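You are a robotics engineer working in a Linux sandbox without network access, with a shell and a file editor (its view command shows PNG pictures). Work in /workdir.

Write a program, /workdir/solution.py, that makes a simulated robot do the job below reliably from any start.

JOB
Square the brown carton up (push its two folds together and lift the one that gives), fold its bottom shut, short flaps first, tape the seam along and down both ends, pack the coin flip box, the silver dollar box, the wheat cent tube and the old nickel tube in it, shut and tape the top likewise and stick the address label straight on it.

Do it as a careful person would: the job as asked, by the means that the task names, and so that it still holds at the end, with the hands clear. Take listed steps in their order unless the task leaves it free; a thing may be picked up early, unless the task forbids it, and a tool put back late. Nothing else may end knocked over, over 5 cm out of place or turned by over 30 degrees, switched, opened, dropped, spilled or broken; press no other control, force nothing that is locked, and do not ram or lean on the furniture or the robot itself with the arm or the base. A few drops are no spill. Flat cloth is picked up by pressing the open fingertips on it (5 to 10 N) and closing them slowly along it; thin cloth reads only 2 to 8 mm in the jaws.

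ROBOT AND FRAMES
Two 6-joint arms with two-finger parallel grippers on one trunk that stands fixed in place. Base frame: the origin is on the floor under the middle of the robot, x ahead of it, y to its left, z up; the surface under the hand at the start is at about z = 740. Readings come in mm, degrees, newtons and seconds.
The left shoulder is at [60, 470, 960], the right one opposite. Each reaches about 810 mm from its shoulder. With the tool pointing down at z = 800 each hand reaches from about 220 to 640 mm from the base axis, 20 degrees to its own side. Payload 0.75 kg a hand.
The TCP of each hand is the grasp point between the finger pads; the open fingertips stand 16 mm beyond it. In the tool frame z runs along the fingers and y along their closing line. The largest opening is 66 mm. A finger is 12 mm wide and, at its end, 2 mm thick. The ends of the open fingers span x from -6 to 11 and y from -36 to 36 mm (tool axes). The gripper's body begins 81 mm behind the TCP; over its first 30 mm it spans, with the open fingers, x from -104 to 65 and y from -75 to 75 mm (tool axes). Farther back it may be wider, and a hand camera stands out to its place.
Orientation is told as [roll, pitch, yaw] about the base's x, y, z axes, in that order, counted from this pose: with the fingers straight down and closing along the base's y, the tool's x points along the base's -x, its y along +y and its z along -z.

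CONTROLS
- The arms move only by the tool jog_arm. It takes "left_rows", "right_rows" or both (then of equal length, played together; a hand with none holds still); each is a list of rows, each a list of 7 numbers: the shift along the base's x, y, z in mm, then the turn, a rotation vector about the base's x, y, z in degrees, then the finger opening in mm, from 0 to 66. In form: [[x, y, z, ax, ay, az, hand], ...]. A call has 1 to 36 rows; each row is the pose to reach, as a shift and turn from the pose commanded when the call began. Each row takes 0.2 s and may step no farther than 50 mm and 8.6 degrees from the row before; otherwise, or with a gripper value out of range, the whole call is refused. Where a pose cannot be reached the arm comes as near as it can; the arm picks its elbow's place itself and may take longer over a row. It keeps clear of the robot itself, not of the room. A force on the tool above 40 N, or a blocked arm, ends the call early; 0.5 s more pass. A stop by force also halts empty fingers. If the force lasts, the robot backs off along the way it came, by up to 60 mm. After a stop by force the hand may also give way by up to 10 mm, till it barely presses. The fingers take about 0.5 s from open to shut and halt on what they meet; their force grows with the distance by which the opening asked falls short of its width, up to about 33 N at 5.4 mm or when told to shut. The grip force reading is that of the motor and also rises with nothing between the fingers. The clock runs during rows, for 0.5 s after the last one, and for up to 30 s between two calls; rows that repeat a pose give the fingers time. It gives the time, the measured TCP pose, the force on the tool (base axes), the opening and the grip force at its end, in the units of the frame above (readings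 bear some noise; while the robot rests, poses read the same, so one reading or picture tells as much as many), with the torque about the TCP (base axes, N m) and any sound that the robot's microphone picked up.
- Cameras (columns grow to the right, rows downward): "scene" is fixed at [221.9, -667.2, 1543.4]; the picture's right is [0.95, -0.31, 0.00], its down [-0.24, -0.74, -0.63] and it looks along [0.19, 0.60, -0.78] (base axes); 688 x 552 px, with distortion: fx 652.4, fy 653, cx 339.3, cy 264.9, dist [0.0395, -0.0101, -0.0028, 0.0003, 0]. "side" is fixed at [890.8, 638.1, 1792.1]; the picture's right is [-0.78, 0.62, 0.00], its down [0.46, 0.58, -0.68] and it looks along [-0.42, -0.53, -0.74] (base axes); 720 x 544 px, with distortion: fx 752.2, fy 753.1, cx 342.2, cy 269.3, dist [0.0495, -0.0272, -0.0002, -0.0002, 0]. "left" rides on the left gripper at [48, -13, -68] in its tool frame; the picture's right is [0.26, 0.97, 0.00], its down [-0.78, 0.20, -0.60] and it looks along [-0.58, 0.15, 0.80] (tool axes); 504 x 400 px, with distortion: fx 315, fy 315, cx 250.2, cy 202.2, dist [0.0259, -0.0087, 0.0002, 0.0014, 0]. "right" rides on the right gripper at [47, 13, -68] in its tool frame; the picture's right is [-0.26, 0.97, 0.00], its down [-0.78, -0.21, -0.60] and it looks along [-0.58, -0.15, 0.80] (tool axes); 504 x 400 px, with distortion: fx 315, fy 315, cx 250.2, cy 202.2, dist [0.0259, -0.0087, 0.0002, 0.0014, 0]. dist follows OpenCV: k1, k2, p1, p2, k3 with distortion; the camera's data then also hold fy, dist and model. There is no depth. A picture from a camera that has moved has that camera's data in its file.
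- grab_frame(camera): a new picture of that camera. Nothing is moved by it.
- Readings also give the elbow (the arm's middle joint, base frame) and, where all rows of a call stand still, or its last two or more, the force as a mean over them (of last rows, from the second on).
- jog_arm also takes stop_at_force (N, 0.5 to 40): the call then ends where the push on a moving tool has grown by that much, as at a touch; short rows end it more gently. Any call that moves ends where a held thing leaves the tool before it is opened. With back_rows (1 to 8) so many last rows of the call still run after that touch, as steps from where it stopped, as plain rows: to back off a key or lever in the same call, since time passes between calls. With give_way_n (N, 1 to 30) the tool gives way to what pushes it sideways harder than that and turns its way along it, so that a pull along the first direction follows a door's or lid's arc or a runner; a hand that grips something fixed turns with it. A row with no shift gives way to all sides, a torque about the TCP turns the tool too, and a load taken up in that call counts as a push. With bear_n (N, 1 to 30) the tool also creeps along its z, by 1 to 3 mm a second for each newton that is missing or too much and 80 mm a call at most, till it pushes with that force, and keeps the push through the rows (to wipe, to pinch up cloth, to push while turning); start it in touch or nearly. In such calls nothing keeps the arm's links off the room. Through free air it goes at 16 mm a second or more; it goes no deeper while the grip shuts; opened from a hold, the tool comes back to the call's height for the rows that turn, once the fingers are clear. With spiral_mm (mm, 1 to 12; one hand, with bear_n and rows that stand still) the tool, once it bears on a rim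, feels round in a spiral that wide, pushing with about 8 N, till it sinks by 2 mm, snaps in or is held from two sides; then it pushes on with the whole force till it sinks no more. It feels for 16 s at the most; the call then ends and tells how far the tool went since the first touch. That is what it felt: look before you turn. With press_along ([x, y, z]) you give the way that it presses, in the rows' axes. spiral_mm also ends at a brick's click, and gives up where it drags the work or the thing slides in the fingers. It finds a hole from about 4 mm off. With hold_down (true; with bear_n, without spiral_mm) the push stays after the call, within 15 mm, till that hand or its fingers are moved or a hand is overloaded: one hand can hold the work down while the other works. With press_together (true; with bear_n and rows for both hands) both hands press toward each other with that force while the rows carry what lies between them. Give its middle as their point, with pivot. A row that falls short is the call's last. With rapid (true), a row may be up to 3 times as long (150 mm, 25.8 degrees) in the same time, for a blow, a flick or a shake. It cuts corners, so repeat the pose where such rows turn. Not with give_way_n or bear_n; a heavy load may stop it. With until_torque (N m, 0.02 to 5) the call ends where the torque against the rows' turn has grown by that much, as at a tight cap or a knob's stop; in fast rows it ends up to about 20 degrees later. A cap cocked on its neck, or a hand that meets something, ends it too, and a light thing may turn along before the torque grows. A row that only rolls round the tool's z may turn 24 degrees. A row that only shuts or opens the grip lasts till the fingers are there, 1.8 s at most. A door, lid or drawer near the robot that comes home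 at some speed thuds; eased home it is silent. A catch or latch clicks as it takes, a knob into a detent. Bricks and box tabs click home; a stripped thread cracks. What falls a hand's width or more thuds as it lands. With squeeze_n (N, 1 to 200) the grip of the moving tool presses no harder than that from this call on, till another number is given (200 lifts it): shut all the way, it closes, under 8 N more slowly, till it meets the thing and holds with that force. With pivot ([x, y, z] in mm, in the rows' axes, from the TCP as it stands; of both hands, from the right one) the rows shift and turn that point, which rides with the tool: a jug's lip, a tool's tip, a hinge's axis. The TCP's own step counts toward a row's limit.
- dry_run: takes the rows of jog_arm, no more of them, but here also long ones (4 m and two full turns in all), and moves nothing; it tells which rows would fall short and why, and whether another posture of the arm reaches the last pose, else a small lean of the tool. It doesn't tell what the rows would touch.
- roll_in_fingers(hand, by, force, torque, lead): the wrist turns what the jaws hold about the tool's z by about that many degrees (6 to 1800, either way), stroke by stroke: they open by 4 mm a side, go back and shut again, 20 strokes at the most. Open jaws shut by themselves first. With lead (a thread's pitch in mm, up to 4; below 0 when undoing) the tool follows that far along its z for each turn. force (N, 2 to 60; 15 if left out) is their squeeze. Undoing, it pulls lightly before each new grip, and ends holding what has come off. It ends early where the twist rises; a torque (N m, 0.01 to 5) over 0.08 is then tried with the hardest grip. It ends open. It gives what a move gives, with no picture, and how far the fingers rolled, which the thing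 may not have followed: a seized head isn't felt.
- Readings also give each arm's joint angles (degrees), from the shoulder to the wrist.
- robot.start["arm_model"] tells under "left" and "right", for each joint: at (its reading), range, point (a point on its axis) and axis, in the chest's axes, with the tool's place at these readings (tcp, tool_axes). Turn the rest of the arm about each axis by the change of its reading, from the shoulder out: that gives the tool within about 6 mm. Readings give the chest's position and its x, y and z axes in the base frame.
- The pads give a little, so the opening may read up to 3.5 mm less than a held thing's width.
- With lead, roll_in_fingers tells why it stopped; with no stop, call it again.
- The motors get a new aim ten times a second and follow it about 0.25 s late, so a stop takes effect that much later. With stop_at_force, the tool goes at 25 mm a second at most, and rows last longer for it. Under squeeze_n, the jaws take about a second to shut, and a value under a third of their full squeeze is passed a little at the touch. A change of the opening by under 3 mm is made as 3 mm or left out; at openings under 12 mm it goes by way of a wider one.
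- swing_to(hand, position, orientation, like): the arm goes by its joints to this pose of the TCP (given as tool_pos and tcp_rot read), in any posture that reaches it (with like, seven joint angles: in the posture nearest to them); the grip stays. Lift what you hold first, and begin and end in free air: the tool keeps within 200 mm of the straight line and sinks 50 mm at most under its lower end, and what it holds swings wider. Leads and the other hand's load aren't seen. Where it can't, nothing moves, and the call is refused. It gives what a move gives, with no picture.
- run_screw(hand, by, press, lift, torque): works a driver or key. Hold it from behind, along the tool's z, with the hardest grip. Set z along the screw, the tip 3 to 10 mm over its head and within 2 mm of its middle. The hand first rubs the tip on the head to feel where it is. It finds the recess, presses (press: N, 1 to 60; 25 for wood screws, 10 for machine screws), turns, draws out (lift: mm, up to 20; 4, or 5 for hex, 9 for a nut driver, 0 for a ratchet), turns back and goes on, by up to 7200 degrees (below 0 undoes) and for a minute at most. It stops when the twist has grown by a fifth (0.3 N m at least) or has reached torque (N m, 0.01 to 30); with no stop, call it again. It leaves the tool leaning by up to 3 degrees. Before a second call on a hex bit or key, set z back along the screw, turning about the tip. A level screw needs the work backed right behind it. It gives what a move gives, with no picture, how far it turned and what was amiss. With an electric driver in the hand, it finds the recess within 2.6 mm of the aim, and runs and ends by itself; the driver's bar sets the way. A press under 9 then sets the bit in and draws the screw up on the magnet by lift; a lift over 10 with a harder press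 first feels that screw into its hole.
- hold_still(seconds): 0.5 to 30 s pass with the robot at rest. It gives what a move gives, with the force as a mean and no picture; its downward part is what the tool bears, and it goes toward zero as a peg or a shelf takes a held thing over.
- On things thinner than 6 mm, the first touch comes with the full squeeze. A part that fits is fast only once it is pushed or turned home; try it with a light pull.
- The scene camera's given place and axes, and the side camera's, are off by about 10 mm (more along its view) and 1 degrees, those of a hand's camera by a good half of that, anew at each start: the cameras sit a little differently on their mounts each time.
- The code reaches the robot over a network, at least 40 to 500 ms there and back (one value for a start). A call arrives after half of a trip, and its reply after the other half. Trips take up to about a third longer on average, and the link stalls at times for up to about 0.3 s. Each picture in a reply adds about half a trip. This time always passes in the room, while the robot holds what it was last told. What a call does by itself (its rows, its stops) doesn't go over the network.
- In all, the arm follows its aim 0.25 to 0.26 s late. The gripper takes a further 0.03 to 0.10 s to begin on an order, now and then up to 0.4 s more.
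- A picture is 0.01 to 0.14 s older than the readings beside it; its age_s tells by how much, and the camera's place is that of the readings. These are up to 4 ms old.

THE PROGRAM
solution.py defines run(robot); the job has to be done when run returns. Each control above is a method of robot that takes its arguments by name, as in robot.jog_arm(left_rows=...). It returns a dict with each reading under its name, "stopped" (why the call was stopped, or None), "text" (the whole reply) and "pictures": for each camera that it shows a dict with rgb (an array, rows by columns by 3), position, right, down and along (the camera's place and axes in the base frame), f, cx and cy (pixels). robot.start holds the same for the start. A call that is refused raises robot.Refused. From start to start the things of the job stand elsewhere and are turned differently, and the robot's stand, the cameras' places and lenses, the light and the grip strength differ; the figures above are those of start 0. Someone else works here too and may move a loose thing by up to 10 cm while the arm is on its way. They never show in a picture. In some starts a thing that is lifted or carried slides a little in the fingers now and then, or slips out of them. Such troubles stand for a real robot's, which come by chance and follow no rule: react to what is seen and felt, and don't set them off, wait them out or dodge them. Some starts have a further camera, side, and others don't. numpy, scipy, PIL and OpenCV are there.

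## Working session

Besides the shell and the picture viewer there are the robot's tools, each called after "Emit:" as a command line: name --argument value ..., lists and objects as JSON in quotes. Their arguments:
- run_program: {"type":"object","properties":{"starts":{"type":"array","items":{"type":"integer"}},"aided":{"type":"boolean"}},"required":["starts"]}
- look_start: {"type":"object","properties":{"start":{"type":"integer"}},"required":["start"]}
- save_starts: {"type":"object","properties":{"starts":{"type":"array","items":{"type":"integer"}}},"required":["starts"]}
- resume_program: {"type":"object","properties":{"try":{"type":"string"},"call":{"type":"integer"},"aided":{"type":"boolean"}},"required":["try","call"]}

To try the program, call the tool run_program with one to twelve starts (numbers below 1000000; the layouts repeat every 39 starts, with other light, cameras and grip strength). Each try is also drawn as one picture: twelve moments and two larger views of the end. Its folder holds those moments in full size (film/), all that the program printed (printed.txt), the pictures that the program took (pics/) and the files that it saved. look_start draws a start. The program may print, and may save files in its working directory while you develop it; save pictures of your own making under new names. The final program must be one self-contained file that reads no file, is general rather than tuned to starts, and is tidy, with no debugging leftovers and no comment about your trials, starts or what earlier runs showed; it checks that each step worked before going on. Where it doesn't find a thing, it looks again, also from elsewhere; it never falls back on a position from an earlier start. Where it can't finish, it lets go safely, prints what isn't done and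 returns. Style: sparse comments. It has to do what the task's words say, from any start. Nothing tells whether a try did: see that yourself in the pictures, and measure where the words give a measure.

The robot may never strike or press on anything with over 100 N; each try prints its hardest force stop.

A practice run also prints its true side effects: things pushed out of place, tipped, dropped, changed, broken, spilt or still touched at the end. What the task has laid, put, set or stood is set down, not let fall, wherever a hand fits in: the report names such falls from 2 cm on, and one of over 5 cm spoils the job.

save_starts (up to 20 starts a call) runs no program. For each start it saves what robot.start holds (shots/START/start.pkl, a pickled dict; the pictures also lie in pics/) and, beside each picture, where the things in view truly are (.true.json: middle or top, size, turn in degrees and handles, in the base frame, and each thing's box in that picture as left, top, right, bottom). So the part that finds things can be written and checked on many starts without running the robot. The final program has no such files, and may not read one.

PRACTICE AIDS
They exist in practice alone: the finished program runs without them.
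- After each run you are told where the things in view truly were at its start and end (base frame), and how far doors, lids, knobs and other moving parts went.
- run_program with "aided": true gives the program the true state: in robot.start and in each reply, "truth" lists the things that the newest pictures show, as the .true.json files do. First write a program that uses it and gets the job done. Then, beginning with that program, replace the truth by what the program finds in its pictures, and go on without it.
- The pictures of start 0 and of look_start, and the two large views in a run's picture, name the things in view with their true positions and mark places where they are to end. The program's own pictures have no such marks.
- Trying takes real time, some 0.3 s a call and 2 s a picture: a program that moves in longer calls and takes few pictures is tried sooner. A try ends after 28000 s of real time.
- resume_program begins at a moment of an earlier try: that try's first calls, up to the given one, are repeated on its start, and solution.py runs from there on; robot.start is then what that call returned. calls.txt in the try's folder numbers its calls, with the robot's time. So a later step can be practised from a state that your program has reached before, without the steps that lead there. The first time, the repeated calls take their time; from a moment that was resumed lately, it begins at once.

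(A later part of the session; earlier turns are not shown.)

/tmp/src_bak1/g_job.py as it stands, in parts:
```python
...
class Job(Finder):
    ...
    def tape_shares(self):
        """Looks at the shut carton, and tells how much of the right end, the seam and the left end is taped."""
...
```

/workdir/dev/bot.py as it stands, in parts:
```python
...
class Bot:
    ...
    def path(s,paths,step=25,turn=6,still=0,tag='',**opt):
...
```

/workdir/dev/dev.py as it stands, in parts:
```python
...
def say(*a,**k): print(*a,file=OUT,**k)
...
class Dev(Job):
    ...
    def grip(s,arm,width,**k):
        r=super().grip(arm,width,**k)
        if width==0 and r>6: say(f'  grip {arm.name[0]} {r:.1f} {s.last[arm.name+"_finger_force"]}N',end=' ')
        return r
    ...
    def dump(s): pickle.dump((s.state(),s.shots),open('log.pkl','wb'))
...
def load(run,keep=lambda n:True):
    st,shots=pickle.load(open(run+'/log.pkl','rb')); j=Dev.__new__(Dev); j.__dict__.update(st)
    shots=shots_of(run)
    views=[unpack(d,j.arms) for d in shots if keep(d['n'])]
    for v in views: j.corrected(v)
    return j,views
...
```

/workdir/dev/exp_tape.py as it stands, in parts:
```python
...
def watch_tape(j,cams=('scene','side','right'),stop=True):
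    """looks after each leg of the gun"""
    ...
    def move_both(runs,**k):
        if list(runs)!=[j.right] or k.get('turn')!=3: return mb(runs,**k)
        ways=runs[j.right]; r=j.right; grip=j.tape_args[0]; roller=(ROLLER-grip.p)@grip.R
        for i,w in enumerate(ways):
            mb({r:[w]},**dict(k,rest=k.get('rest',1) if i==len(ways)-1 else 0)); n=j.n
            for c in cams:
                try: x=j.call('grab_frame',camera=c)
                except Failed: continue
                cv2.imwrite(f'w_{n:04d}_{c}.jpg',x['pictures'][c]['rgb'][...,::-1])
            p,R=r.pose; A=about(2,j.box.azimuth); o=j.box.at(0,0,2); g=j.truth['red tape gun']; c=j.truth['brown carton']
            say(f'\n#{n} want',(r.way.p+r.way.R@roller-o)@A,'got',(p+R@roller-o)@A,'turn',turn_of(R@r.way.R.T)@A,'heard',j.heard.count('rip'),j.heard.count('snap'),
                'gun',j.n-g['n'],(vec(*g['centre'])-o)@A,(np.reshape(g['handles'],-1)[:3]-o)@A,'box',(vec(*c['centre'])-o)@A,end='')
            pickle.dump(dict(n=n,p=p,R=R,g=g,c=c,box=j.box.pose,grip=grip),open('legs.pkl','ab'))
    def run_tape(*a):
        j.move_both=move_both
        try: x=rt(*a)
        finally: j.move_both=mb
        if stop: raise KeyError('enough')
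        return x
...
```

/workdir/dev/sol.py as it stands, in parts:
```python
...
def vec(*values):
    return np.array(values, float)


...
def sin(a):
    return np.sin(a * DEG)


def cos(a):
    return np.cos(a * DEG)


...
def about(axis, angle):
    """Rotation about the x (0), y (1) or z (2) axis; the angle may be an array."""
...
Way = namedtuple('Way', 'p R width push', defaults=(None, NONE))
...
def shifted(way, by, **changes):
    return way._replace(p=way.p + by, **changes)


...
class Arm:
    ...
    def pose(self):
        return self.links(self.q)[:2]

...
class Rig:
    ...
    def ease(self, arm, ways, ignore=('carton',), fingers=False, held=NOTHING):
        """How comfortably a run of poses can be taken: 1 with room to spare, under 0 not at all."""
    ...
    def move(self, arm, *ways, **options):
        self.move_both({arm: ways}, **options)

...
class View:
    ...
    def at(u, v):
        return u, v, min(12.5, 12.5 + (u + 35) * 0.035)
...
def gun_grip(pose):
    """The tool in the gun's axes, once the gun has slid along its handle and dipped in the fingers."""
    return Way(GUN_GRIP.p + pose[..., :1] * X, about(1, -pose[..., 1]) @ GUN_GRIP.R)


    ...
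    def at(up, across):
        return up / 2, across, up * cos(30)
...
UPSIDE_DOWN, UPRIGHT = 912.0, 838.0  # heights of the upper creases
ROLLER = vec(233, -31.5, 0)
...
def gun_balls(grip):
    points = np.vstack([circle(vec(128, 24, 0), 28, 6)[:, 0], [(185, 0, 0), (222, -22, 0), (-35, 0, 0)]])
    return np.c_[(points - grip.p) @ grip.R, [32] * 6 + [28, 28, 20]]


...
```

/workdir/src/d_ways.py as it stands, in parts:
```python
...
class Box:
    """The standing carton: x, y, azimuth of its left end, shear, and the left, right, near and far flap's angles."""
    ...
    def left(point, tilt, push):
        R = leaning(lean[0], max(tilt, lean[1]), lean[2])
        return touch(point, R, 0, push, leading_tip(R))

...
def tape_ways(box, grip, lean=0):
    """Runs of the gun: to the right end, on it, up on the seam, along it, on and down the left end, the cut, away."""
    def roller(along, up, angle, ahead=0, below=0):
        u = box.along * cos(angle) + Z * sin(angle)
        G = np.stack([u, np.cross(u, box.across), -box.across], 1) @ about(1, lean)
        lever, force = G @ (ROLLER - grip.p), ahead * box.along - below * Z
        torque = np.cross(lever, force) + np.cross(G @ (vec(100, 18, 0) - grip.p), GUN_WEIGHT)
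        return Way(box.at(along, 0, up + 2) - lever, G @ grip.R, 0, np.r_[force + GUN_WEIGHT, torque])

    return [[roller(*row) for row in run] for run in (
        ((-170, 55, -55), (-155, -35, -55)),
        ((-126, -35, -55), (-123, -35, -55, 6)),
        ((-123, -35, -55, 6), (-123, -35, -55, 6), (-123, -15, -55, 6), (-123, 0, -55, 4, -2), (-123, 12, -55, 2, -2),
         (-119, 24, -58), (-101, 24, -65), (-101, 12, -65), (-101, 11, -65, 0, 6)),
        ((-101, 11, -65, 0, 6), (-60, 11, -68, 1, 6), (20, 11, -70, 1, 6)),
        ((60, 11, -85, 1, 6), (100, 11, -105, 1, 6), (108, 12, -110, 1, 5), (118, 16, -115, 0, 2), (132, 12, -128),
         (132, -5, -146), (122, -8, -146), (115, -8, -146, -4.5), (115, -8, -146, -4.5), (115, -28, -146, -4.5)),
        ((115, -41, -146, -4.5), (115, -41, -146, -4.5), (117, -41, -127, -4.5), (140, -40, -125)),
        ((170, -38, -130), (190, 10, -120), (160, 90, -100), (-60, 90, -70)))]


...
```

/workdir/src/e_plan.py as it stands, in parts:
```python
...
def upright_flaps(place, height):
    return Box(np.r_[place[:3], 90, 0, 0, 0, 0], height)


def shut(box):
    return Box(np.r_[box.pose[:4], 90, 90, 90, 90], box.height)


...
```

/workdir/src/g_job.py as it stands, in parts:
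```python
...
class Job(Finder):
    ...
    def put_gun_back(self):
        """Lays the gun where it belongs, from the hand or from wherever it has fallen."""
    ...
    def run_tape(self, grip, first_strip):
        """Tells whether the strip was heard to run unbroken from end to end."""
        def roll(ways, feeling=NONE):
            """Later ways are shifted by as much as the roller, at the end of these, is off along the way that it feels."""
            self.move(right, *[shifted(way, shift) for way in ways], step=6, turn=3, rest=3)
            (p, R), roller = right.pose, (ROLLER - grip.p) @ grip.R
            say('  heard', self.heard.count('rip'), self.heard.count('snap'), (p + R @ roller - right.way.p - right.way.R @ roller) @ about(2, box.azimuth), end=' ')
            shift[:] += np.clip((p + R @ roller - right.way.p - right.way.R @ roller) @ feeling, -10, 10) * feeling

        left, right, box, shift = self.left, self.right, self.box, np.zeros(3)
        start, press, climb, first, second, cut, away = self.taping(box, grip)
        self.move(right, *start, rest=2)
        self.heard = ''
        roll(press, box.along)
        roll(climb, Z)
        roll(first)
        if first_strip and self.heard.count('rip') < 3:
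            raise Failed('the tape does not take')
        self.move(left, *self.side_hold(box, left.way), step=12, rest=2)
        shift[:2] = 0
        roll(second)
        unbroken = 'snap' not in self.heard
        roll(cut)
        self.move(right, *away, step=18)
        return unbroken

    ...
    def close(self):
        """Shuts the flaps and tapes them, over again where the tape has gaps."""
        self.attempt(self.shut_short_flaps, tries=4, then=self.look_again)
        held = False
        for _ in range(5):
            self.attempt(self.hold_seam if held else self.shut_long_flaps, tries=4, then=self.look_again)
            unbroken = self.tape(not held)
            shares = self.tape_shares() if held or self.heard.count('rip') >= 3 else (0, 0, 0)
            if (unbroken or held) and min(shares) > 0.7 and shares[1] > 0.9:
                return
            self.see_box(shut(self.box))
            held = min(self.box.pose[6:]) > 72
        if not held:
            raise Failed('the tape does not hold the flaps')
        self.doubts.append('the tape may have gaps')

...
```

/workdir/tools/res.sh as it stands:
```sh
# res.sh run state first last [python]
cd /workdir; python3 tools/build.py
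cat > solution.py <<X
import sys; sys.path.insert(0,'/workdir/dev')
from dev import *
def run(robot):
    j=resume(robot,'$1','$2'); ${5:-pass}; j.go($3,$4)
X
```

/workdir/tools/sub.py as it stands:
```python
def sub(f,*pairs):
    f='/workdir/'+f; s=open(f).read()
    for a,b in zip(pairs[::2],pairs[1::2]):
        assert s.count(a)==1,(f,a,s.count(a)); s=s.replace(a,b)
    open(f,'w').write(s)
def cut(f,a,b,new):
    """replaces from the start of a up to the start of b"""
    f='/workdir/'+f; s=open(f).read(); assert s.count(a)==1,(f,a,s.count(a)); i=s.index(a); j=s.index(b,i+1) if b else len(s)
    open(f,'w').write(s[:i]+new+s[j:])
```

View /workdir/v/a.jpg

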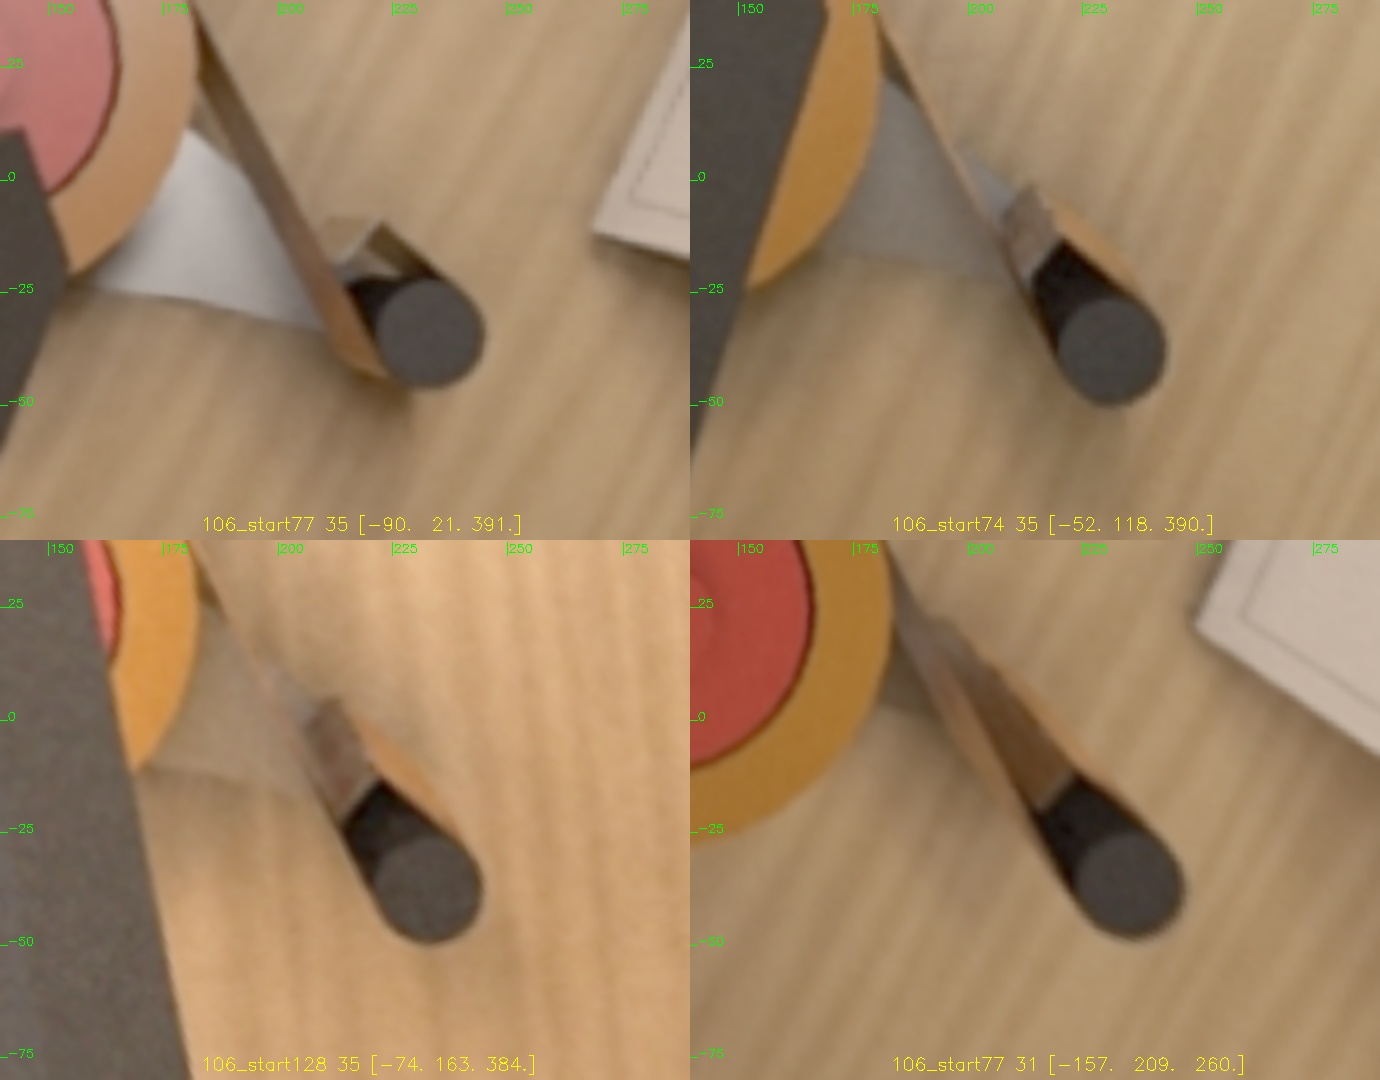

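```bash
cd /workdir; cp -r src /tmp/src_bak8; grep -n "tape_ways\|def taping" src/*.py; sed -n '/def taping/,/^$/p' src/e_plan.py; python3 - <<'E'
import sys; sys.path.insert(0,'tools')
from sub import *
cut('src/d_ways.py',"        ((-126, -35, -55), (-123","        ((170, -38, -130)","""        ((-126, -35, -55), (-123, -35, -55, 7)),
        ((-123, -35, -55, 7), (-123, -35, -55, 7), (-123, -15, -55, 7), (-123, -2, -55, 6, -2), (-123, 12, -55, 2, -2),
         (-119, 24, -58), (-104, 24, -65), (-104, 12, -65), (-104, 11, -65, 0, 6)),
        ((-104, 11, -65, 0, 6), (-60, 11, -68, 1, 6), (20, 11, -70, 1, 6)),
        ((60, 11, -85, 1, 6), (100, 11, -105, 1, 6), (108, 12, -110, 1, 5), (118, 16, -115, 0, 2), (132, 12, -128),
         (132, -2, -146), (122, -4, -146), (115, -4, -146, -6)),
        ((115, -4, -146, -6), (115, -4, -146, -6), (115, -28, -146, -6)),
        ((115, -38, -146, -6), (115, -38, -146, -6), (117, -38, -127, -4.5), (140, -38, -125)),
""")
sub('src/d_ways.py',"on and down the left end, the cut, away.","on to the left end, down it, the cut, away.")
sub('src/g_job.py',"first, second, cut, away = self.taping","first, second, down, cut, away = self.taping","""        roll(second)
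""","""        roll(second, box.along)
        roll(down)
""","held = min(self.box.pose[6:]) > 72","held = shares[1] > 0.5 or min(self.box.pose[6:]) > 72")
E
sed -i "s/'heard',j.heard.count('rip'),j.heard.count('snap'),/'heard',j.heard.count('rip'),j.heard.count('snap'),'w',r.opening,'F',vec(*j.last['right_contact_force'])@A,/; s/'gun',j.n-g\['n'\],(vec(\*g\['centre'\])-o)@A,(np.reshape(g\['handles'\],-1)\[:3\]-o)@A,'box'/'real',real(g,o,A),'box'/" dev/exp_tape.py
cat >> dev/exp_tape.py <<'E'
def real(g,o,A):
    c,h=(vec(*g['centre'])-o)@A,(np.reshape(g['handles'],-1)[:3]-o)@A; a=np.degrees(np.arctan2(c[2]-h[2],c[0]-h[0]))+11.7
    return vec(h[0]+235*cos(a+7.7),h[2]+235*sin(a+7.7),a)
def again(j,cams=('side',)):
    watch_tape(j,cams,False); j.tape_args=a=j.tape_args
    try:
        j.run_tape(*a); left=j.left
        j.move(left, left.way._replace(push=NONE), shifted(left.way, 60 * Z + 20 * j.box.along, width=OPEN, push=NONE)); left.idle=True
        j.put_gun_back(); say(j.tape_shares())
    except Exception:
        import traceback; say(traceback.format_exc()[-700:])
    j.dump()
E
sh tools/res.sh 107_start128 t195 9 9 "from exp_tape import again; again(j)"
```

```text
src/d_ways.py:228:def tape_ways(box, grip, lean=0):
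src/e_plan.py:75:    def taping_ease(self, box, grip, lean):
src/e_plan.py:76:        runs = tape_ways(box, grip, lean)
src/e_plan.py:79:    def taping(self, box, grip):
src/e_plan.py:84:        return tape_ways(box, grip, lean)
src/g_job.py:368:        self.approach(self.right, tape_ways(self.box, DIPPED)[0][0])
    def taping_ease(self, box, grip, lean):
        runs = tape_ways(box, grip, lean)
        return self.ease(self.right, runs[0] + runs[2][::3] + runs[3][2:] + runs[4][:6] + runs[6], ('carton', 'gun'), held=gun_balls(grip))

    def taping(self, box, grip):
        """Runs of the gun, which leans a little where the arm cannot hold it upright."""
        lean, ease = cheapest(range(-12, 13, 2), lambda c: [self.taping_ease(box, grip, c)], lambda c: abs(c) / 12)
        if ease < 0:
            raise Failed('the tape gun cannot be led along the seam')
        return tape_ways(box, grip, lean)

2380 lines
```

```bash
cd /workdir; sed -i 's/runs\[4\]\[:6\] + runs\[6\]/runs[4][:6] + runs[7]/' src/e_plan.py; sh tools/res.sh 107_start128 t195 9 9 "from exp_tape import again; again(j)"
```

```text
2380 lines
```

Emit:
resume_program --try "107_start128" --call 195 --aided true

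```text
start 128: the program ran to its end; ended at 537 s after 77 calls; force stops 0; side effects: none; picture: runs/108_start128/film.png
truly, at the start (base frame, mm): brown carton middle [437.0, -107.0, 742.0], turned -106.0 degrees; coin flip box middle [395.0, 122.0, 768.0], turned -110.0 degrees; brown carton inside top [397.0, -95.0, 818.0], turned -106.0 degrees; silver dollar box middle [309.0, 154.0, 761.0], turned -110.0 degrees; wheat cent tube middle [404.0, 272.0, 762.0], turned -110.0 degrees; old nickel tube middle [383.0, 216.0, 762.0], turned -110.0 degrees; address label middle [563.0, 202.0, 815.0], turned -104.0 degrees; brown carton left bottom flap middle [368.0, -51.0, 748.0], turned to 0.0 degrees (shut 90.0, open 0.0); brown carton front bottom flap middle [354.0, -83.0, 742.0], turned to 0.0 degrees (shut 90.0, open 0.0); brown carton back bottom flap middle [313.0, -228.0, 751.0], turned to 0.0 degrees (shut 90.0, open 0.0); goods board middle [375.0, 195.0, 744.0], turned -110.0 degrees; brown carton left wall middle [447.0, -73.0, 748.0], turned to 2.0 degrees (shut 90.0, open 0.0); brown carton right bottom flap middle [308.0, -262.0, 744.0], turned to -0.0 degrees (shut 90.0, open 0.0); brown carton back wall middle [396.0, -251.0, 751.0], turned to 178.0 degrees (shut 90.0, open 0.0); brown carton right wall middle [387.0, -285.0, 744.0], turned to 2.0 degrees (shut 90.0, open 0.0); brown carton left top flap middle [526.0, -96.0, 748.0], turned to 0.0 degrees (shut 90.0, open 0.0)
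truly, at the end (base frame, mm): brown carton middle [457.0, -66.0, 864.0], turned 127.0 degrees; coin flip box middle [395.0, 122.0, 768.0], turned -110.0 degrees; brown carton inside top [396.0, -113.0, 906.0], turned 127.0 degrees; silver dollar box middle [309.0, 154.0, 761.0], turned -110.0 degrees; wheat cent tube middle [404.0, 272.0, 762.0], turned -110.0 degrees; old nickel tube middle [383.0, 216.0, 762.0], turned -110.0 degrees; address label middle [563.0, 202.0, 815.0], turned -104.0 degrees; brown carton left bottom flap middle [440.0, -169.0, 908.0], turned to 90.0 degrees (shut 90.0, open 0.0); brown carton left wall middle [463.0, -200.0, 864.0], turned to 88.1 degrees (shut 90.0, open 0.0); brown carton back bottom flap middle [363.0, -133.0, 912.0], turned to 90.1 degrees (shut 90.0, open 0.0); brown carton front bottom flap middle [427.0, -90.0, 912.0], turned to 90.3 degrees (shut 90.0, open 0.0); brown carton back wall middle [332.0, -156.0, 864.0], turned to 91.9 degrees (shut 90.0, open 0.0); brown carton left top flap middle [463.0, -200.0, 782.0], turned to 0.0 degrees (shut 90.0, open 0.0); red tape gun middle [455.0, -472.0, 769.0], turned -14.0 degrees; brown carton right bottom flap middle [349.0, -53.0, 908.0], turned to 90.0 degrees (shut 90.0, open 0.0); brown carton back top flap middle [333.0, -156.0, 778.0], turned to 0.4 degrees (shut 90.0, open 0.0)
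truly, parts that move: brown carton left bottom flap turns from 90 (shut) to 0 (open) degrees: 0 at the start, -1.7 to 154.7 on the way, 90 at the end; brown carton front bottom flap turns from 90 (shut) to 0 (open) degrees: 0 at the start, -1.9 to 90.3 on the way, 90.3 at the end; brown carton back bottom flap turns from 90 (shut) to 0 (open) degrees: 0 at the start, -1.5 to 90.3 on the way, 90.1 at the end; brown carton left wall turns from 90 (shut) to 0 (open) degrees: 2 at the start, 2 to 90 on the way, 88.1 at the end; brown carton right bottom flap turns from 90 (shut) to 0 (open) degrees: -0 at the start, -1 to 153.5 on the way, 90 at the end; brown carton back wall turns from 90 (shut) to 0 (open) degrees: 178 at the start, 90 to 178 on the way, 91.9 at the end; brown carton right wall turns from 90 (shut) to 0 (open) degrees: 2 at the start, 2 to 90 on the way, 88.1 at the end; brown carton left top flap turns from 90 (shut) to 0 (open) degrees: 0 at the start, 0 to 0 on the way, 0 at the end
```

```bash
cd /workdir; cat runs/108_start128/out.txt | cut -c1-200
```

```text
SAVED t195 call 195 t 430.3 

#197 want [-126.   -0.  -35.] got [-127.8    1.4  -36.9] turn [0.1 0.4 0.5] heard 0 0 w 21.8 F [-5.7 -6.1 -5.3] real [-123.   -30.1  -54.1] box [  1.1 -82.6 -50. ]
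#199 want [-123.   -0.  -35.] got [-117.5    1.1  -37.6] turn [-0.2  0.2  1.2] heard 1 0 w 22.1 F [-9.  -4.2 -4.4] real [-120.9  -38.8  -57.6] box [  1.1 -82.6 -50. ]  heard 1 0 [ 5.5  1.1 -2.6] 
#201 want [-117.5   -0.   -35. ] got [-112.8    1.4  -38.2] turn [-0.3  0.3  1.2] heard 1 0 w 22.8 F [-9.5 -5.2 -3.4] real [-120.4  -43.5  -59.4] box [  1.1 -82.6 -50. ]
#203 want [-117.5    0.   -35. ] got [-112.8    1.2  -38.2] turn [-0.3  0.3  1.2] heard 1 0 w 22.8 F [-9.7 -5.3 -3.9] real [-121.1  -44.6  -59.9] box [  1.9 -83.2 -50. ]
#205 want [-117.5   -0.   -15. ] got [-111.     0.3  -20.5] turn [-0.3  0.2  1.7] heard 1 0 w 23.1 F [-4.4 -0.7 -9.1] real [-119.8  -27.5  -60.2] box [  1.9 -83.2 -50. ]
#207 want [-117.5    0.    -2. ] got [-110.8   -1.8   -2.3] turn [-0.5 -0.1  1.2] heard 1 0 w 23.1 F [-3.8 -1.4 -8.7] real [-120.4  -10.5  -60.2] box [  2.5 -82.4 -50. ]
#209 want [-117.5   -0.    12. ] got [-106.8   -2.2   17.2] turn [-0.2 -1.3  0.6] heard 1 0 w 22.1 F [-1.9 -1.9 -6. ] real [-107.8   16.3  -55.7] box [  1.9 -83.2 -50. ]
#211 want [-113.5   -0.    24. ] got [-112.2   -0.3   22.2] turn [ 0.  -0.4  0.2] heard 1 0 w 22.1 F [-2.3 -2.8 -6.8] real [-113.2   21.5  -59.4] box [  1.9 -83.2 -50. ]
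#213 want [-98.5  -0.   24. ] got [-97.3  -0.7  24.1] turn [ 0.2 -0.4  0.1] heard 1 0 w 22.1 F [-4.  -7.1 -2.9] real [-97.7  23.9 -66.1] box [  1.9 -83.2 -50. ]
#215 want [-98.5   0.   12. ] got [-98.5  -0.9  13.8] turn [-0.1 -0.1 -0.1] heard 1 0 w 21.8 F [-0.9 -0.8 -0.7] real [-95.2  16.  -65.1] box [  1.9 -83.2 -50. ]
#217 want [-98.5   0.   11. ] got [-98.8   0.6  10. ] turn [ 0.5 -0.7 -0.6] heard 2 1 w 21.8 F [-0.2  0.   1.6] real [-89.7  16.3 -62.4] box [  1.9 -83.2 -50. ]  heard 2 1 [-0.4  0.6 -1. ] 
#219 want [-98.5   0.   10. ] got [-98.4   0.7   9.2] turn [ 0.5 -0.8 -0.6] heard 2 1 w 21.8 F [-0.3 -0.6  3.5] real [-89.7  15.3 -62.4] box [  1.9 -83.2 -50. ]
#221 want [-54.5   0.   10. ] got [-50.8   0.8   8.2] turn [ 0.5 -0.9 -0.2] heard 4 1 w 21.8 F [-3.8 -5.2  2.3] real [-40.9  15.1 -64.6] box [  1.9 -83.2 -50. ]
#223 want [25.5  0.  10. ] got [30.7  0.9  8.5] turn [ 0.7 -1.2 -0.6] heard 7 1 w 21.8 F [-2.1 -4.6  1.6] real [ 40.5  15.2 -66.4] box [  1.9 -83.2 -50. ]  heard 7 1 [ 5.2  0.9 -1.6] 
#226 want [60.  0. 10.] got [65.6 -0.8  9.8] turn [-0.1 -1.2 -0.8] heard 9 1 w 21.8 F [-2.1  4.6  1.8] real [ 78.2  14.8 -81.1] box [  1.9 -83.2 -50. ]
#228 want [100.  -0.  10.] got [100.3  -0.3  11.9] turn [-0.3 -0.2  0.1] heard 10 1 w 21.8 F [-3.8  3.6  1.6] real [ 111.4   12.9 -102.6] box [  1.9 -83.2 -50. ]
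#230 want [108.   0.  11.] got [108.1  -0.5  12. ] turn [-0.3  0.   0.3] heard 10 1 w 21.8 F [-5.1  3.9  0.9] real [ 116.    13.3 -108.7] box [  1.9 -83.2 -50. ]
#232 want [118.  -0.  15.] got [119.6   2.3  12.2] turn [ 0.4 -0.6 -0.4] heard 10 1 w 21.8 F [-4.9  5.2 -6.9] real [ 128.    13.3 -113. ] box [  1.9 -83.2 -50. ]
#234 want [132.  -0.  11.] got [134.8  -0.2  10.9] turn [-0.4 -0.7 -0.5] heard 10 1 w 21.8 F [-7.   5.9 -5.2] real [ 143.9   10.5 -125.7] box [  1.9 -83.2 -50. ]
#236 want [132.  -0.  -3.] got [134.3  -0.1  -3.5] turn [-0.5 -1.1 -0.1] heard 10 1 w 21.8 F [-9.8  6.5 -5.7] real [ 141.9   -5.8 -143.5] box [  1.9 -83.2 -50. ]
#238 want [122.  -0.  -5.] got [126.6   1.2  -8.4] turn [-0.7 -0.7 -0.2] heard 10 1 w 21.8 F [12.2 -7.9 -4.3] real [ 133.6  -10.8 -143.9] box [  1.9 -83.2 -50. ]
#240 want [115.  -0.  -5.] got [108.4  -3.3  -9.4] turn [-1.  -0.9 -1.6] heard 10 1 w 23.8 F [12.3 -7.1 -4.5] real [ 134.2  -28.3 -136. ] box [  1.9 -83.2 -50. ]  heard 10 1 [-6.6 -3.3 -4.5] 
#242 want [108.4   0.   -5. ] got [106.6  -3.  -10.2] turn [-1.1 -1.3 -1.1] heard 10 1 w 24.1 F [13.5 -6.5 -3.9] real [ 132.5  -29.5 -135.6] box [  1.9 -83.2 -50. ]
#244 want [108.4   0.   -5. ] got [106.   -3.   -9.8] turn [-1.2 -1.2 -1.2] heard 10 1 w 24.1 F [13.2 -6.8 -4. ] real [ 132.5  -29.5 -135.6] box [  1.9 -83.2 -50. ]
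#246 want [108.4  -0.  -29. ] got [105.5  -2.4 -31.3] turn [-1.6 -1.6 -1.6] heard 11 1 w 24.1 F [ 4.8  0.  -1.4] real [ 132.8  -50.7 -135.1] box [  1.9 -83.2 -50. ]  heard 11 1 [-2.8 -2.4 -2.3] 
#248 want [108.4   0.  -39. ] got [105.6  -2.9 -39.8] turn [-1.3 -1.4 -1.5] heard 11 1 w 24.1 F [ 6.5 -0.4 -1.5] real [ 132.7  -59.1 -135.3] box [  1.9 -83.2 -50. ]
#250 want [108.4   0.  -39. ] got [105.5  -3.  -39.8] turn [-1.4 -1.3 -1.5] heard 11 1 w 24.1 F [ 4.6  0.3 -1.4] real [ 132.7  -59.1 -135.3] box [  1.9 -83.2 -50. ]
#252 want [110.4  -0.  -39. ] got [106.8  -2.6 -39.6] turn [-0.7  0.2 -1. ] heard 11 2 w 24.1 F [10.9 -5.3 -3.4] real [ 140.5  -51.2 -117.4] box [  1.9 -83.2 -50. ]
#254 want [133.4  -0.  -39. ] got [134.3  -1.2 -37.3] turn [-0.5 -0.   0.1] heard 11 2 w 24.1 F [-6.6  5.6 -5.4] real [ 167.3  -47.9 -115.4] box [  1.9 -83.2 -50. ]  heard 11 2 [ 1.  -1.2  1.7] #264 g
#270 box [ 393.  -116.5  127.6   93.2   90.    90.    90.    90. ] m31 true l90(-5,-5,0) r90(-1,-5,0) n90(-2,-2,0) f90(-5,-7,0)
  tape [ 8.  2. 20. 28.]
  tape [85. 85. 85. 86. 85. 85. 85. 84. 85. 83. 84. 84. 84. 83. 83. 84. 84. 83. 84. 82. 82.]
  tape [96. 91. 90. 88.]
[np.float64(0.5), np.float64(1.0), np.float64(1.0)]
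doubts [] times {'jog_arm': [40.0, 185.0, 106.0, 72.0], 'grab_frame': [37.0, 41.0, 0.0, 0.0]}
```

```bash
cd /workdir; python3 - <<'E'
import sys; sys.path.insert(0,'tools')
from sub import *
cut('src/d_ways.py',"        ((-123, -35, -55, 7), (-123, -35, -55, 7)","        ((60, 11, -85","""        ((-123, -35, -55, 7), (-123, -35, -55, 7), (-123, -15, -55, 7), (-123, -2, -55, 7, -2), (-121, 8, -57, 6),
         (-115, 12, -60, 4, 3), (-105, 11, -64, 2, 6), (-90, 11, -67, 1, 6)),
        ((-90, 11, -67, 1, 6), (-60, 11, -68, 1, 6), (20, 11, -70, 1, 6)),
""")
E
cat >> dev/exp_tape.py <<'E'
def only_first(j,dz=0):
    j.box=Box(j.box.pose,j.box.height+dz)
    watch_tape(j,('side',),False); a=j.tape_args
    def stop(*a): raise KeyError('enough')
    j.side_hold=stop
    try: j.run_tape(*a)
    except KeyError: pass
E
sh tools/res.sh 107_start128 t195 9 9 "from exp_tape import only_first; only_first(j)"
```

```text
2380 lines
```

Emit:
resume_program --try "107_start128" --call 195 --aided true

```text
start 128: the program crashed; ended at 456 s after 27 calls; force stops 0; side effects: swap carton back bottom is still touched; swap carton front bottom is still touched; tape gun is still touched; picture: runs/109_start128/film.png
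truly, at the start (base frame, mm): brown carton middle [437.0, -107.0, 742.0], turned -106.0 degrees; coin flip box middle [395.0, 122.0, 768.0], turned -110.0 degrees; brown carton inside top [397.0, -95.0, 818.0], turned -106.0 degrees; silver dollar box middle [309.0, 154.0, 761.0], turned -110.0 degrees; wheat cent tube middle [404.0, 272.0, 762.0], turned -110.0 degrees; old nickel tube middle [383.0, 216.0, 762.0], turned -110.0 degrees; address label middle [563.0, 202.0, 815.0], turned -104.0 degrees; brown carton left bottom flap middle [368.0, -51.0, 748.0], turned to 0.0 degrees (shut 90.0, open 0.0); brown carton front bottom flap middle [354.0, -83.0, 742.0], turned to 0.0 degrees (shut 90.0, open 0.0); brown carton back bottom flap middle [313.0, -228.0, 751.0], turned to 0.0 degrees (shut 90.0, open 0.0); goods board middle [375.0, 195.0, 744.0], turned -110.0 degrees; brown carton left wall middle [447.0, -73.0, 748.0], turned to 2.0 degrees (shut 90.0, open 0.0); brown carton right bottom flap middle [308.0, -262.0, 744.0], turned to -0.0 degrees (shut 90.0, open 0.0); brown carton back wall middle [396.0, -251.0, 751.0], turned to 178.0 degrees (shut 90.0, open 0.0); brown carton right wall middle [387.0, -285.0, 744.0], turned to 2.0 degrees (shut 90.0, open 0.0); brown carton left top flap middle [526.0, -96.0, 748.0], turned to 0.0 degrees (shut 90.0, open 0.0)
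truly, at the end (base frame, mm): brown carton middle [434.0, -44.0, 864.0], turned 121.0 degrees; coin flip box middle [395.0, 122.0, 768.0], turned -110.0 degrees; brown carton inside top [368.0, -84.0, 906.0], turned 121.0 degrees; silver dollar box middle [309.0, 154.0, 761.0], turned -110.0 degrees; wheat cent tube middle [404.0, 272.0, 762.0], turned -110.0 degrees; old nickel tube middle [383.0, 216.0, 762.0], turned -110.0 degrees; address label middle [563.0, 202.0, 815.0], turned -104.0 degrees; brown carton right bottom flap middle [328.0, -19.0, 908.0], turned to 90.1 degrees (shut 90.0, open 0.0); brown carton front bottom flap middle [401.0, -64.0, 912.0], turned to 90.3 degrees (shut 90.0, open 0.0); brown carton back bottom flap middle [332.0, -100.0, 912.0], turned to 90.3 degrees (shut 90.0, open 0.0); red tape gun middle [455.0, -213.0, 1022.0], turned -103.0 degrees; brown carton right wall middle [309.0, 14.0, 864.0], turned to 88.1 degrees (shut 90.0, open 0.0); brown carton back wall middle [299.0, -119.0, 864.0], turned to 91.9 degrees (shut 90.0, open 0.0); brown carton left bottom flap middle [405.0, -145.0, 908.0], turned to 90.2 degrees (shut 90.0, open 0.0); brown carton left wall middle [424.0, -178.0, 864.0], turned to 88.1 degrees (shut 90.0, open 0.0); brown carton right top flap middle [309.0, 14.0, 781.0], turned to -0.0 degrees (shut 90.0, open 0.0)
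truly, parts that move: brown carton left bottom flap turns from 90 (shut) to 0 (open) degrees: 0 at the start, 0 to 90.2 on the way, 90.2 at the end; brown carton front bottom flap turns from 90 (shut) to 0 (open) degrees: 0 at the start, 0 to 90.3 on the way, 90.3 at the end; brown carton back bottom flap turns from 90 (shut) to 0 (open) degrees: 0 at the start, 0 to 90.3 on the way, 90.3 at the end; brown carton left wall turns from 90 (shut) to 0 (open) degrees: 2 at the start, 2 to 88.1 on the way, 88.1 at the end; brown carton right bottom flap turns from 90 (shut) to 0 (open) degrees: -0 at the start, -0 to 90.1 on the way, 90.1 at the end; brown carton back wall turns from 90 (shut) to 0 (open) degrees: 178 at the start, 91.9 to 178 on the way, 91.9 at the end; brown carton right wall turns from 90 (shut) to 0 (open) degrees: 2 at the start, 2 to 88.1 on the way, 88.1 at the end; brown carton left top flap turns from 90 (shut) to 0 (open) degrees: 0 at the start, 0 to 0 on the way, 0 at the end
Traceback (most recent call last):
  File "solution.py", line 4, in run
    j=resume(robot,'107_start128','t195'); from exp_tape import only_first; only_first(j); j.go(9,9)
                                                                            ~~~~~~~~~~^^^
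  File "/workdir/dev/exp_tape.py", line 42, in only_first
    try: j.run_tape(*a)
         ~~~~~~~~~~^^^^
  File "/workdir/dev/exp_tape.py", line 20, in run_tape
    try: x=rt(*a)
           ~~^^^^
  File "/workdir/dev/dev.py", line 94, in run_tape
    return super().run_tape(grip,first)
           ~~~~~~~~~~~~~~~~^^^^^^^^^^^^
  File "/workdir/dev/sol.py", line 2143, in run_tape
    raise Failed('the tape does not take')
sol.Failed: the tape does not take
```

```bash
cd /workdir; cat runs/109_start128/out.txt | cut -c1-200
```

```text
SAVED t195 call 195 t 430.3 

#197 want [-126.   -0.  -35.] got [-128.     1.2  -37.4] turn [0.2 0.5 0.4] heard 0 0 w 21.8 F [-5.7 -6.  -3.7] real [-123.   -29.1  -54.1] box [  1.1 -82.6 -50. ]
#199 want [-123.   -0.  -35.] got [-117.5    0.5  -36.6] turn [-0.3  0.1  1.1] heard 1 0 w 22.1 F [-9.8 -5.8 -4.3] real [-120.2  -38.3  -57.4] box [  1.1 -82.6 -50. ]  heard 1 0 [ 5.5  0.5 -1.6] 
#201 want [-117.5    0.   -35. ] got [-112.7    1.8  -37.7] turn [-0.3  0.2  1.2] heard 1 0 w 22.8 F [-9.  -5.6 -4.2] real [-120.4  -43.5  -59.4] box [  1.1 -82.6 -50. ]
#203 want [-117.5    0.   -35. ] got [-112.5    1.9  -37.6] turn [-0.3  0.2  1.2] heard 1 0 w 22.8 F [-8.8 -5.1 -4.4] real [-121.1  -44.6  -59.9] box [  1.9 -83.2 -50. ]
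#205 want [-117.5    0.   -15. ] got [-110.6    0.5  -20.4] turn [-0.3  0.1  1.6] heard 1 0 w 23.1 F [-5.1 -0.8 -9. ] real [-119.8  -27.5  -60.2] box [  1.9 -83.2 -50. ]
#207 want [-117.5    0.    -2. ] got [-110.5   -1.4   -4.2] turn [-1.   0.5  2. ] heard 2 0 w 23.1 F [-5.2 -0.9 -8.4] real [-120.1  -11.4  -60.6] box [  2.5 -82.4 -50. ]
#209 want [-115.5   -0.     8. ] got [-109.9   -1.2    6.8] turn [-0.7  0.1  1.3] heard 2 0 w 23.1 F [-5.4 -0.8 -6.2] real [-119.9   -0.7  -62.4] box [  2.5 -82.4 -50. ]
#211 want [-109.5    0.    12. ] got [-109.1    1.8    5.4] turn [0.2 0.8 1.1] heard 2 0 w 23.1 F [-8.1 -5.4 -2.9] real [-118.2   -1.   -65.6] box [  2.5 -82.4 -50. ]
#213 want [-99.5  -0.   11. ] got [-108.5    5.2   -3.7] turn [1.1 1.7 1. ] heard 2 0 w 23.1 F [-6.8 -5.7 -3.7] real [-119.9   -9.   -71. ] box [  2.5 -82.4 -50. ]
#215 want [-84.5   0.   11. ] got [-107.4    7.    -6.3] turn [0.8 3.2 0.8] heard 2 0 w 23.1 F [-7.4 -4.3 -3. ] real [-118.4  -10.3  -75.3] box [  2.5 -82.4 -50. ]  heard 2 0 [-22.8   7.  -17.3] 
#217 want [-84.5   0.    1. ] got [-107.2    7.   -15.6] turn [0.6 3.3 0.5] heard 2 0 w 23.1 F [-4.2 -1.1 -1.4] real [-120.4  -20.6  -76.1] box [  2.5 -82.4 -50. ]
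#219 want [-54.5   0.    1. ] got [-93.1   4.9 -18.7] turn [-0.1  5.3  1.2] heard 2 0 w 25.1 F [-10.2  -6.5  -4.1] real [-118.5  -28.   -82.7] box [  2.5 -82.4 -50. ]
#221 want [25.5 -0.   1. ] got [-15.9   4.  -19.4] turn [0.4 6.  1.5] heard 2 0 w 30.4 F [-7.9 -4.7 -2.6] real [-75.3 -35.7 -95. ] box [ 33.9 -77.3 -50. ]  heard 2 0 [-41.4   4.  -20.4] 
```

```bash
cd /workdir; sed -n '/^def cheapest/,/def squaring(/p' src/e_plan.py; cat > /tmp/ang.py <<'E'
import sys; sys.path.insert(0,'/workdir/dev')
import os,glob; os.chdir('/tmp')
from dev import *
def ways(box,grip,lean,A,B):
    def roller(along, up, angle):
        u = box.along * cos(angle) + Z * sin(angle)
        G = np.stack([u, np.cross(u, box.across), -box.across], 1) @ about(1, lean)
        return Way(box.at(along, 0, up + 2) - G @ (ROLLER - grip.p), G @ grip.R, 0)
    return [roller(-170,55,A),roller(-155,-35,A),roller(-123,-35,A),roller(-123,12,A)],[roller(132,12,-128),roller(132,-2,B),roller(105,-4,B),roller(105,-38,B)]
for f in sorted(glob.glob('/workdir/runs/10[06]_*/st_1.pkl')):
    j=Dev.__new__(Dev); j.__dict__.update(pickle.load(open(f,'rb'))); o=[]
    for h in (UPSIDE_DOWN,UPRIGHT):
        b=shut(upright_flaps(j.place,h)); grip=gun_grip(vec(-10,44))
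        e=lambda w:j.ease(j.right,w,('carton','gun'),held=gun_balls(grip))
        o+=[[max(e(ways(b,grip,l,A,-146)[0]) for l in (-6,0,6)) for A in (-55,-48,-41)],[max(e(ways(b,grip,l,-55,B)[1]) for l in (-6,0,6)) for B in (-146,-153,-160)]]
    print(f.split('/')[3],j.place,*[np.array(x) for x in o])
E
python3 /tmp/ang.py
```

```text
def cheapest(choices, parts, bias=lambda choice: 0):
    """The choice of least strain and bias, and the ease of its tightest part."""
    best, least, tightest = None, np.inf, -1
    for choice in sorted(choices, key=bias):
        cost, eases = bias(choice), []
        if cost >= least:
            break
        for ease in parts(choice):
            eases.append(min(ease, 1))
            cost += strain(eases[-1:])
            if cost >= least:
                break
        else:
            best, least, tightest = choice, cost, min(eases)
    return best, tightest


def upright_flaps(place, height):
    return Box(np.r_[place[:3], 90, 0, 0, 0, 0], height)


def shut(box):
    return Box(np.r_[box.pose[:4], 90, 90, 90, 90], box.height)


def sheet_outline(pose):
    return level(pose, TABLE + 4) + outline((-185, 185), (-123, 123), 0, 30)[:, 0] @ about(2, pose[2]).T


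class Planner(Rig):
    """Knows where things are, and chooses where and how the arms can work among them."""

    def __init__(self, robot):
        super().__init__(robot)
        self.places = {}

    def put(self, name, pose):
        self.places[name] = pose
        foot, turn = level(pose, TABLE), about(2, pose[2])
        if name == 'leaflet':
            axes = turn @ about(1, 30)
            self.things[name] = [Block(foot + axes @ vec(70, 0, 140), axes, vec(70, 212, 170))]
        elif name in GOODS:
            self.things[name] = [block(level(pose, pose[3]), pose[2], pose[4:])]
        elif name in FOOTPRINTS:
            self.things[name] = [block(foot + turn @ vec(x, y, 0), pose[2], size) for x, y, size in FOOTPRINTS[name]]

    def footing(self, points):
        """How far points lie behind the table's front edge."""
        edge = self.places['table edge']
        return (points - level(edge)) @ heading(edge[2])

    def closing_eases(self, box):
        left, right = self.arms
        around = box.at(0, 0, TABLE + 4 - box.height) + outline((-113, 113), (-78, 78), 0, 40)[:, 0] @ about(2, box.azimuth).T
        yield self.gaps(around, ('table', 'carton')).min() / 25
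        yield min(self.footing(box.at(65, -75)) / 15, self.footing(box.at(110, -75)) / 50 + 1)
        pinch, bend, meet, _, press = near_flap_ways(box)
        yield self.ease(left, pinch + bend[-1:])
        pinch, bend = far_flap_ways(box)
        yield self.ease(left, pinch + bend[::5] + side_hold_ways(box, bend[-1], 70, 140)[::2])
        yield self.ease(right, meet[::2] + press[-1:])
        for flap in (box.left, box.right):
            pinch, bend = short_fold_ways(box, flap)
            yield self.ease(right, pinch + bend[4::6] + crease_ways(box, flap)[0][::3])
        yield self.taping_ease(box, DIPPED, 0)

    def taping_ease(self, box, grip, lean):
        runs = tape_ways(box, grip, lean)
        return self.ease(self.right, runs[0] + runs[2][::3] + runs[3][2:] + runs[4][:6] + runs[7], ('carton', 'gun'), held=gun_balls(grip))

    def taping(self, box, grip):
        """Runs of the gun, which leans a little where the arm cannot hold it upright."""
        lean, ease = cheapest(range(-12, 13, 2), lambda c: [self.taping_ease(box, grip, c)], lambda c: abs(c) / 12)
        if ease < 0:
            raise Failed('the tape gun cannot be led along the seam')
        return tape_ways(box, grip, lean)

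    def flipping_eases(self, box):
        swept = np.array([box.at(end, -215, TABLE + 50 - box.height) for end in (-110, 110)])
        yield self.gaps(swept, ('table', 'carton')).min() / 80 + 0.7
        yield self.footing(box.at(30, -85)) / 15
        for arm, ways in zip(self.arms, flip_ways(box)):
            yield self.ease(arm, ways[::3])

    def side_hold(self, box, hold):
        choice = cheapest(lattice((60, 72, 84), (140, 144, 148, 152)), lambda c: [self.ease(self.left, side_hold_ways(box, hold, *c))],
                          lambda c: c[0] / 200 + c[1] / 20)[0]
        return side_hold_ways(box, hold, *choice)

    def gun_ways(self, pose):
        """The grasp on the gun, twisted a little where the wrist cannot roll far enough, and the ways up from it."""
        def ways(twist, back):
            return gun_grasp(pose, twist), gun_lifting_ways(gun_grasp(pose, twist), back)

        def parts(choice):
            grasp, lifting = ways(*choice)
            yield self.ease(self.right, [grasp, lifting[1], lifting[-1]], ignore=['gun'])

        return ways(*cheapest(lattice(range(-12, 13, 2), (0, 30, 60, 90)), parts, lambda c: abs(c[0]) / 14 + c[1] / 200)[0])

    def peeling(self):
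        """How the left hand is twisted for taking the label."""
        def parts(twist):
            yield self.ease(self.left, sum(peeling_ways(self.places['feeder'], twist), []), ignore=('feeder', 'carton'))

        return cheapest(range(-48, 49, 6), parts, lambda twist: abs(twist) / 50)[0]

    def labelling(self, box, twist):
        return cheapest((40, 35, 45, 30, 50), lambda dip: [self.ease(self.left, labelling_ways(box, dip, twist))],
                        lambda dip: abs(dip - 40) / 200)

    def work_place(self):
        """Where the carton is to stand: x, y and the azimuth of its left end."""
        def parts(place):
            high, low = upright_flaps(place, UPSIDE_DOWN), upright_flaps(place, UPRIGHT)
            yield from self.closing_eases(high)
            yield from self.flipping_eases(high)
            yield from self.closing_eases(low)
            yield self.labelling(low, twist)[1]
            self.things['carton'] = [low.block]
            for name in GOODS:
                if norm(self.places[name][:2] - low.at(110)[:2]) < 200:
                    yield max(self.grasp(arm, name, self.places[name])[1] for arm in self.arms)

        kept, twist = self.things['carton'], self.peeling()
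        best = cheapest(lattice(range(368, 490, 15), range(-231, -70, 15), range(112, 139, 5)), parts,
                        lambda place: norm((place - vec(428, -156, 122)) / vec(300, 300, 60)))
        self.things['carton'] = kept
        return best

    def squaring(self, pose, leans=None):
100_start100 [ 443. -156.  127.] [1 1 1] [1 1 1] [1 1 1] [1.  1.  0.2]
100_start119 [ 443. -186.  127.] [1 1 1] [1 1 1] [1. 1. 1.] [1.  1.  0.5]
100_start120 [ 428. -186.  127.] [1 1 1] [1 1 1] [1 1 1] [1.  1.  0.4]
100_start52 [ 428. -156.  127.] [1 1 1] [1 1 1] [1 1 1] [1.  1.  0.2]
100_start56 [ 368. -201.  117.] [1 1 1] [1 1 1] [1.  1.  0.7] [1.  1.  0.2]
100_start74 [ 428. -141.  127.] [1 1 1] [1 1 1] [1 1 1] [1.  1.  0.2]
100_start87 [ 428. -171.  122.] [1 1 1] [1 1 1] [1 1 1] [1.  1.  0.2]
106_start100 [ 428. -141.  132.] [1 1 1] [1 1 1] [1 1 1] [1.  1.  0.4]
106_start123 [ 428. -156.  127.] [1 1 1] [1 1 1] [1 1 1] [1.  1.  0.2]
106_start128 [ 428. -156.  127.] [1 1 1] [1 1 1] [1 1 1] [1.  1.  0.2]
106_start132 [ 428. -156.  127.] [1 1 1] [1 1 1] [1 1 1] [1.  1.  0.2]
106_start133 [ 413. -186.  127.] [1 1 1] [1 1 1] [1 1 1] [1.  1.  0.4]
106_start136 [ 428. -156.  127.] [1 1 1] [1 1 1] [1 1 1] [1.  1.  0.2]
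106_start137 [ 428. -141.  132.] [1 1 1] [1 1 1] [1 1 1] [1.  1.  0.4]
106_start74 [ 428. -141.  132.] [1 1 1] [1 1 1] [1 1 1] [1.  1.  0.4]
106_start77 [ 413. -141.  127.] [1 1 1] [1 1 1] [1 1 1] [1.  1.  0.2]
```

```bash
cd /workdir; python3 - <<'E'
import sys; sys.path.insert(0,'tools')
from sub import *
cut('src/d_ways.py',"        ((-170, 55, -55)","        ((170, -38, -130)","""        ((-170, 55, -55), (-155, -35, -45)),
        ((-126, -35, -45), (-123, -35, -45, 7)),
        ((-123, -35, -45, 7), (-123, -35, -45, 7), (-123, -15, -45, 7), (-123, 5, -45, 7, -1), (-123, 15, -45, 3, -2),
         (-119, 24, -52), (-105, 24, -66), (-105, 12, -66), (-105, 11, -66, 0, 6)),
        ((-105, 11, -66, 0, 6), (-60, 11, -68, 1, 6), (20, 11, -70, 1, 6)),
        ((60, 11, -85, 1, 6), (100, 11, -105, 1, 6), (108, 12, -110, 1, 5), (118, 16, -115, 0, 2), (132, 12, -130),
         (132, 0, -153), (122, -2, -153), (115, -2, -153, -6)),
        ((115, -2, -153, -6), (115, -2, -153, -6), (115, -28, -153, -6)),
        ((115, -38, -150, -6), (115, -38, -146, -6), (117, -38, -127, -4.5), (140, -38, -125)),
""")
E
sed -i "s/'w',r.opening,/'w',r.opening,'apart %.0f'%j.apart(r,r.goal[None])[0],/" dev/exp_tape.py
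sh tools/res.sh 107_start128 t195 9 9 "from exp_tape import again; again(j)"
```

```text
2380 lines
```

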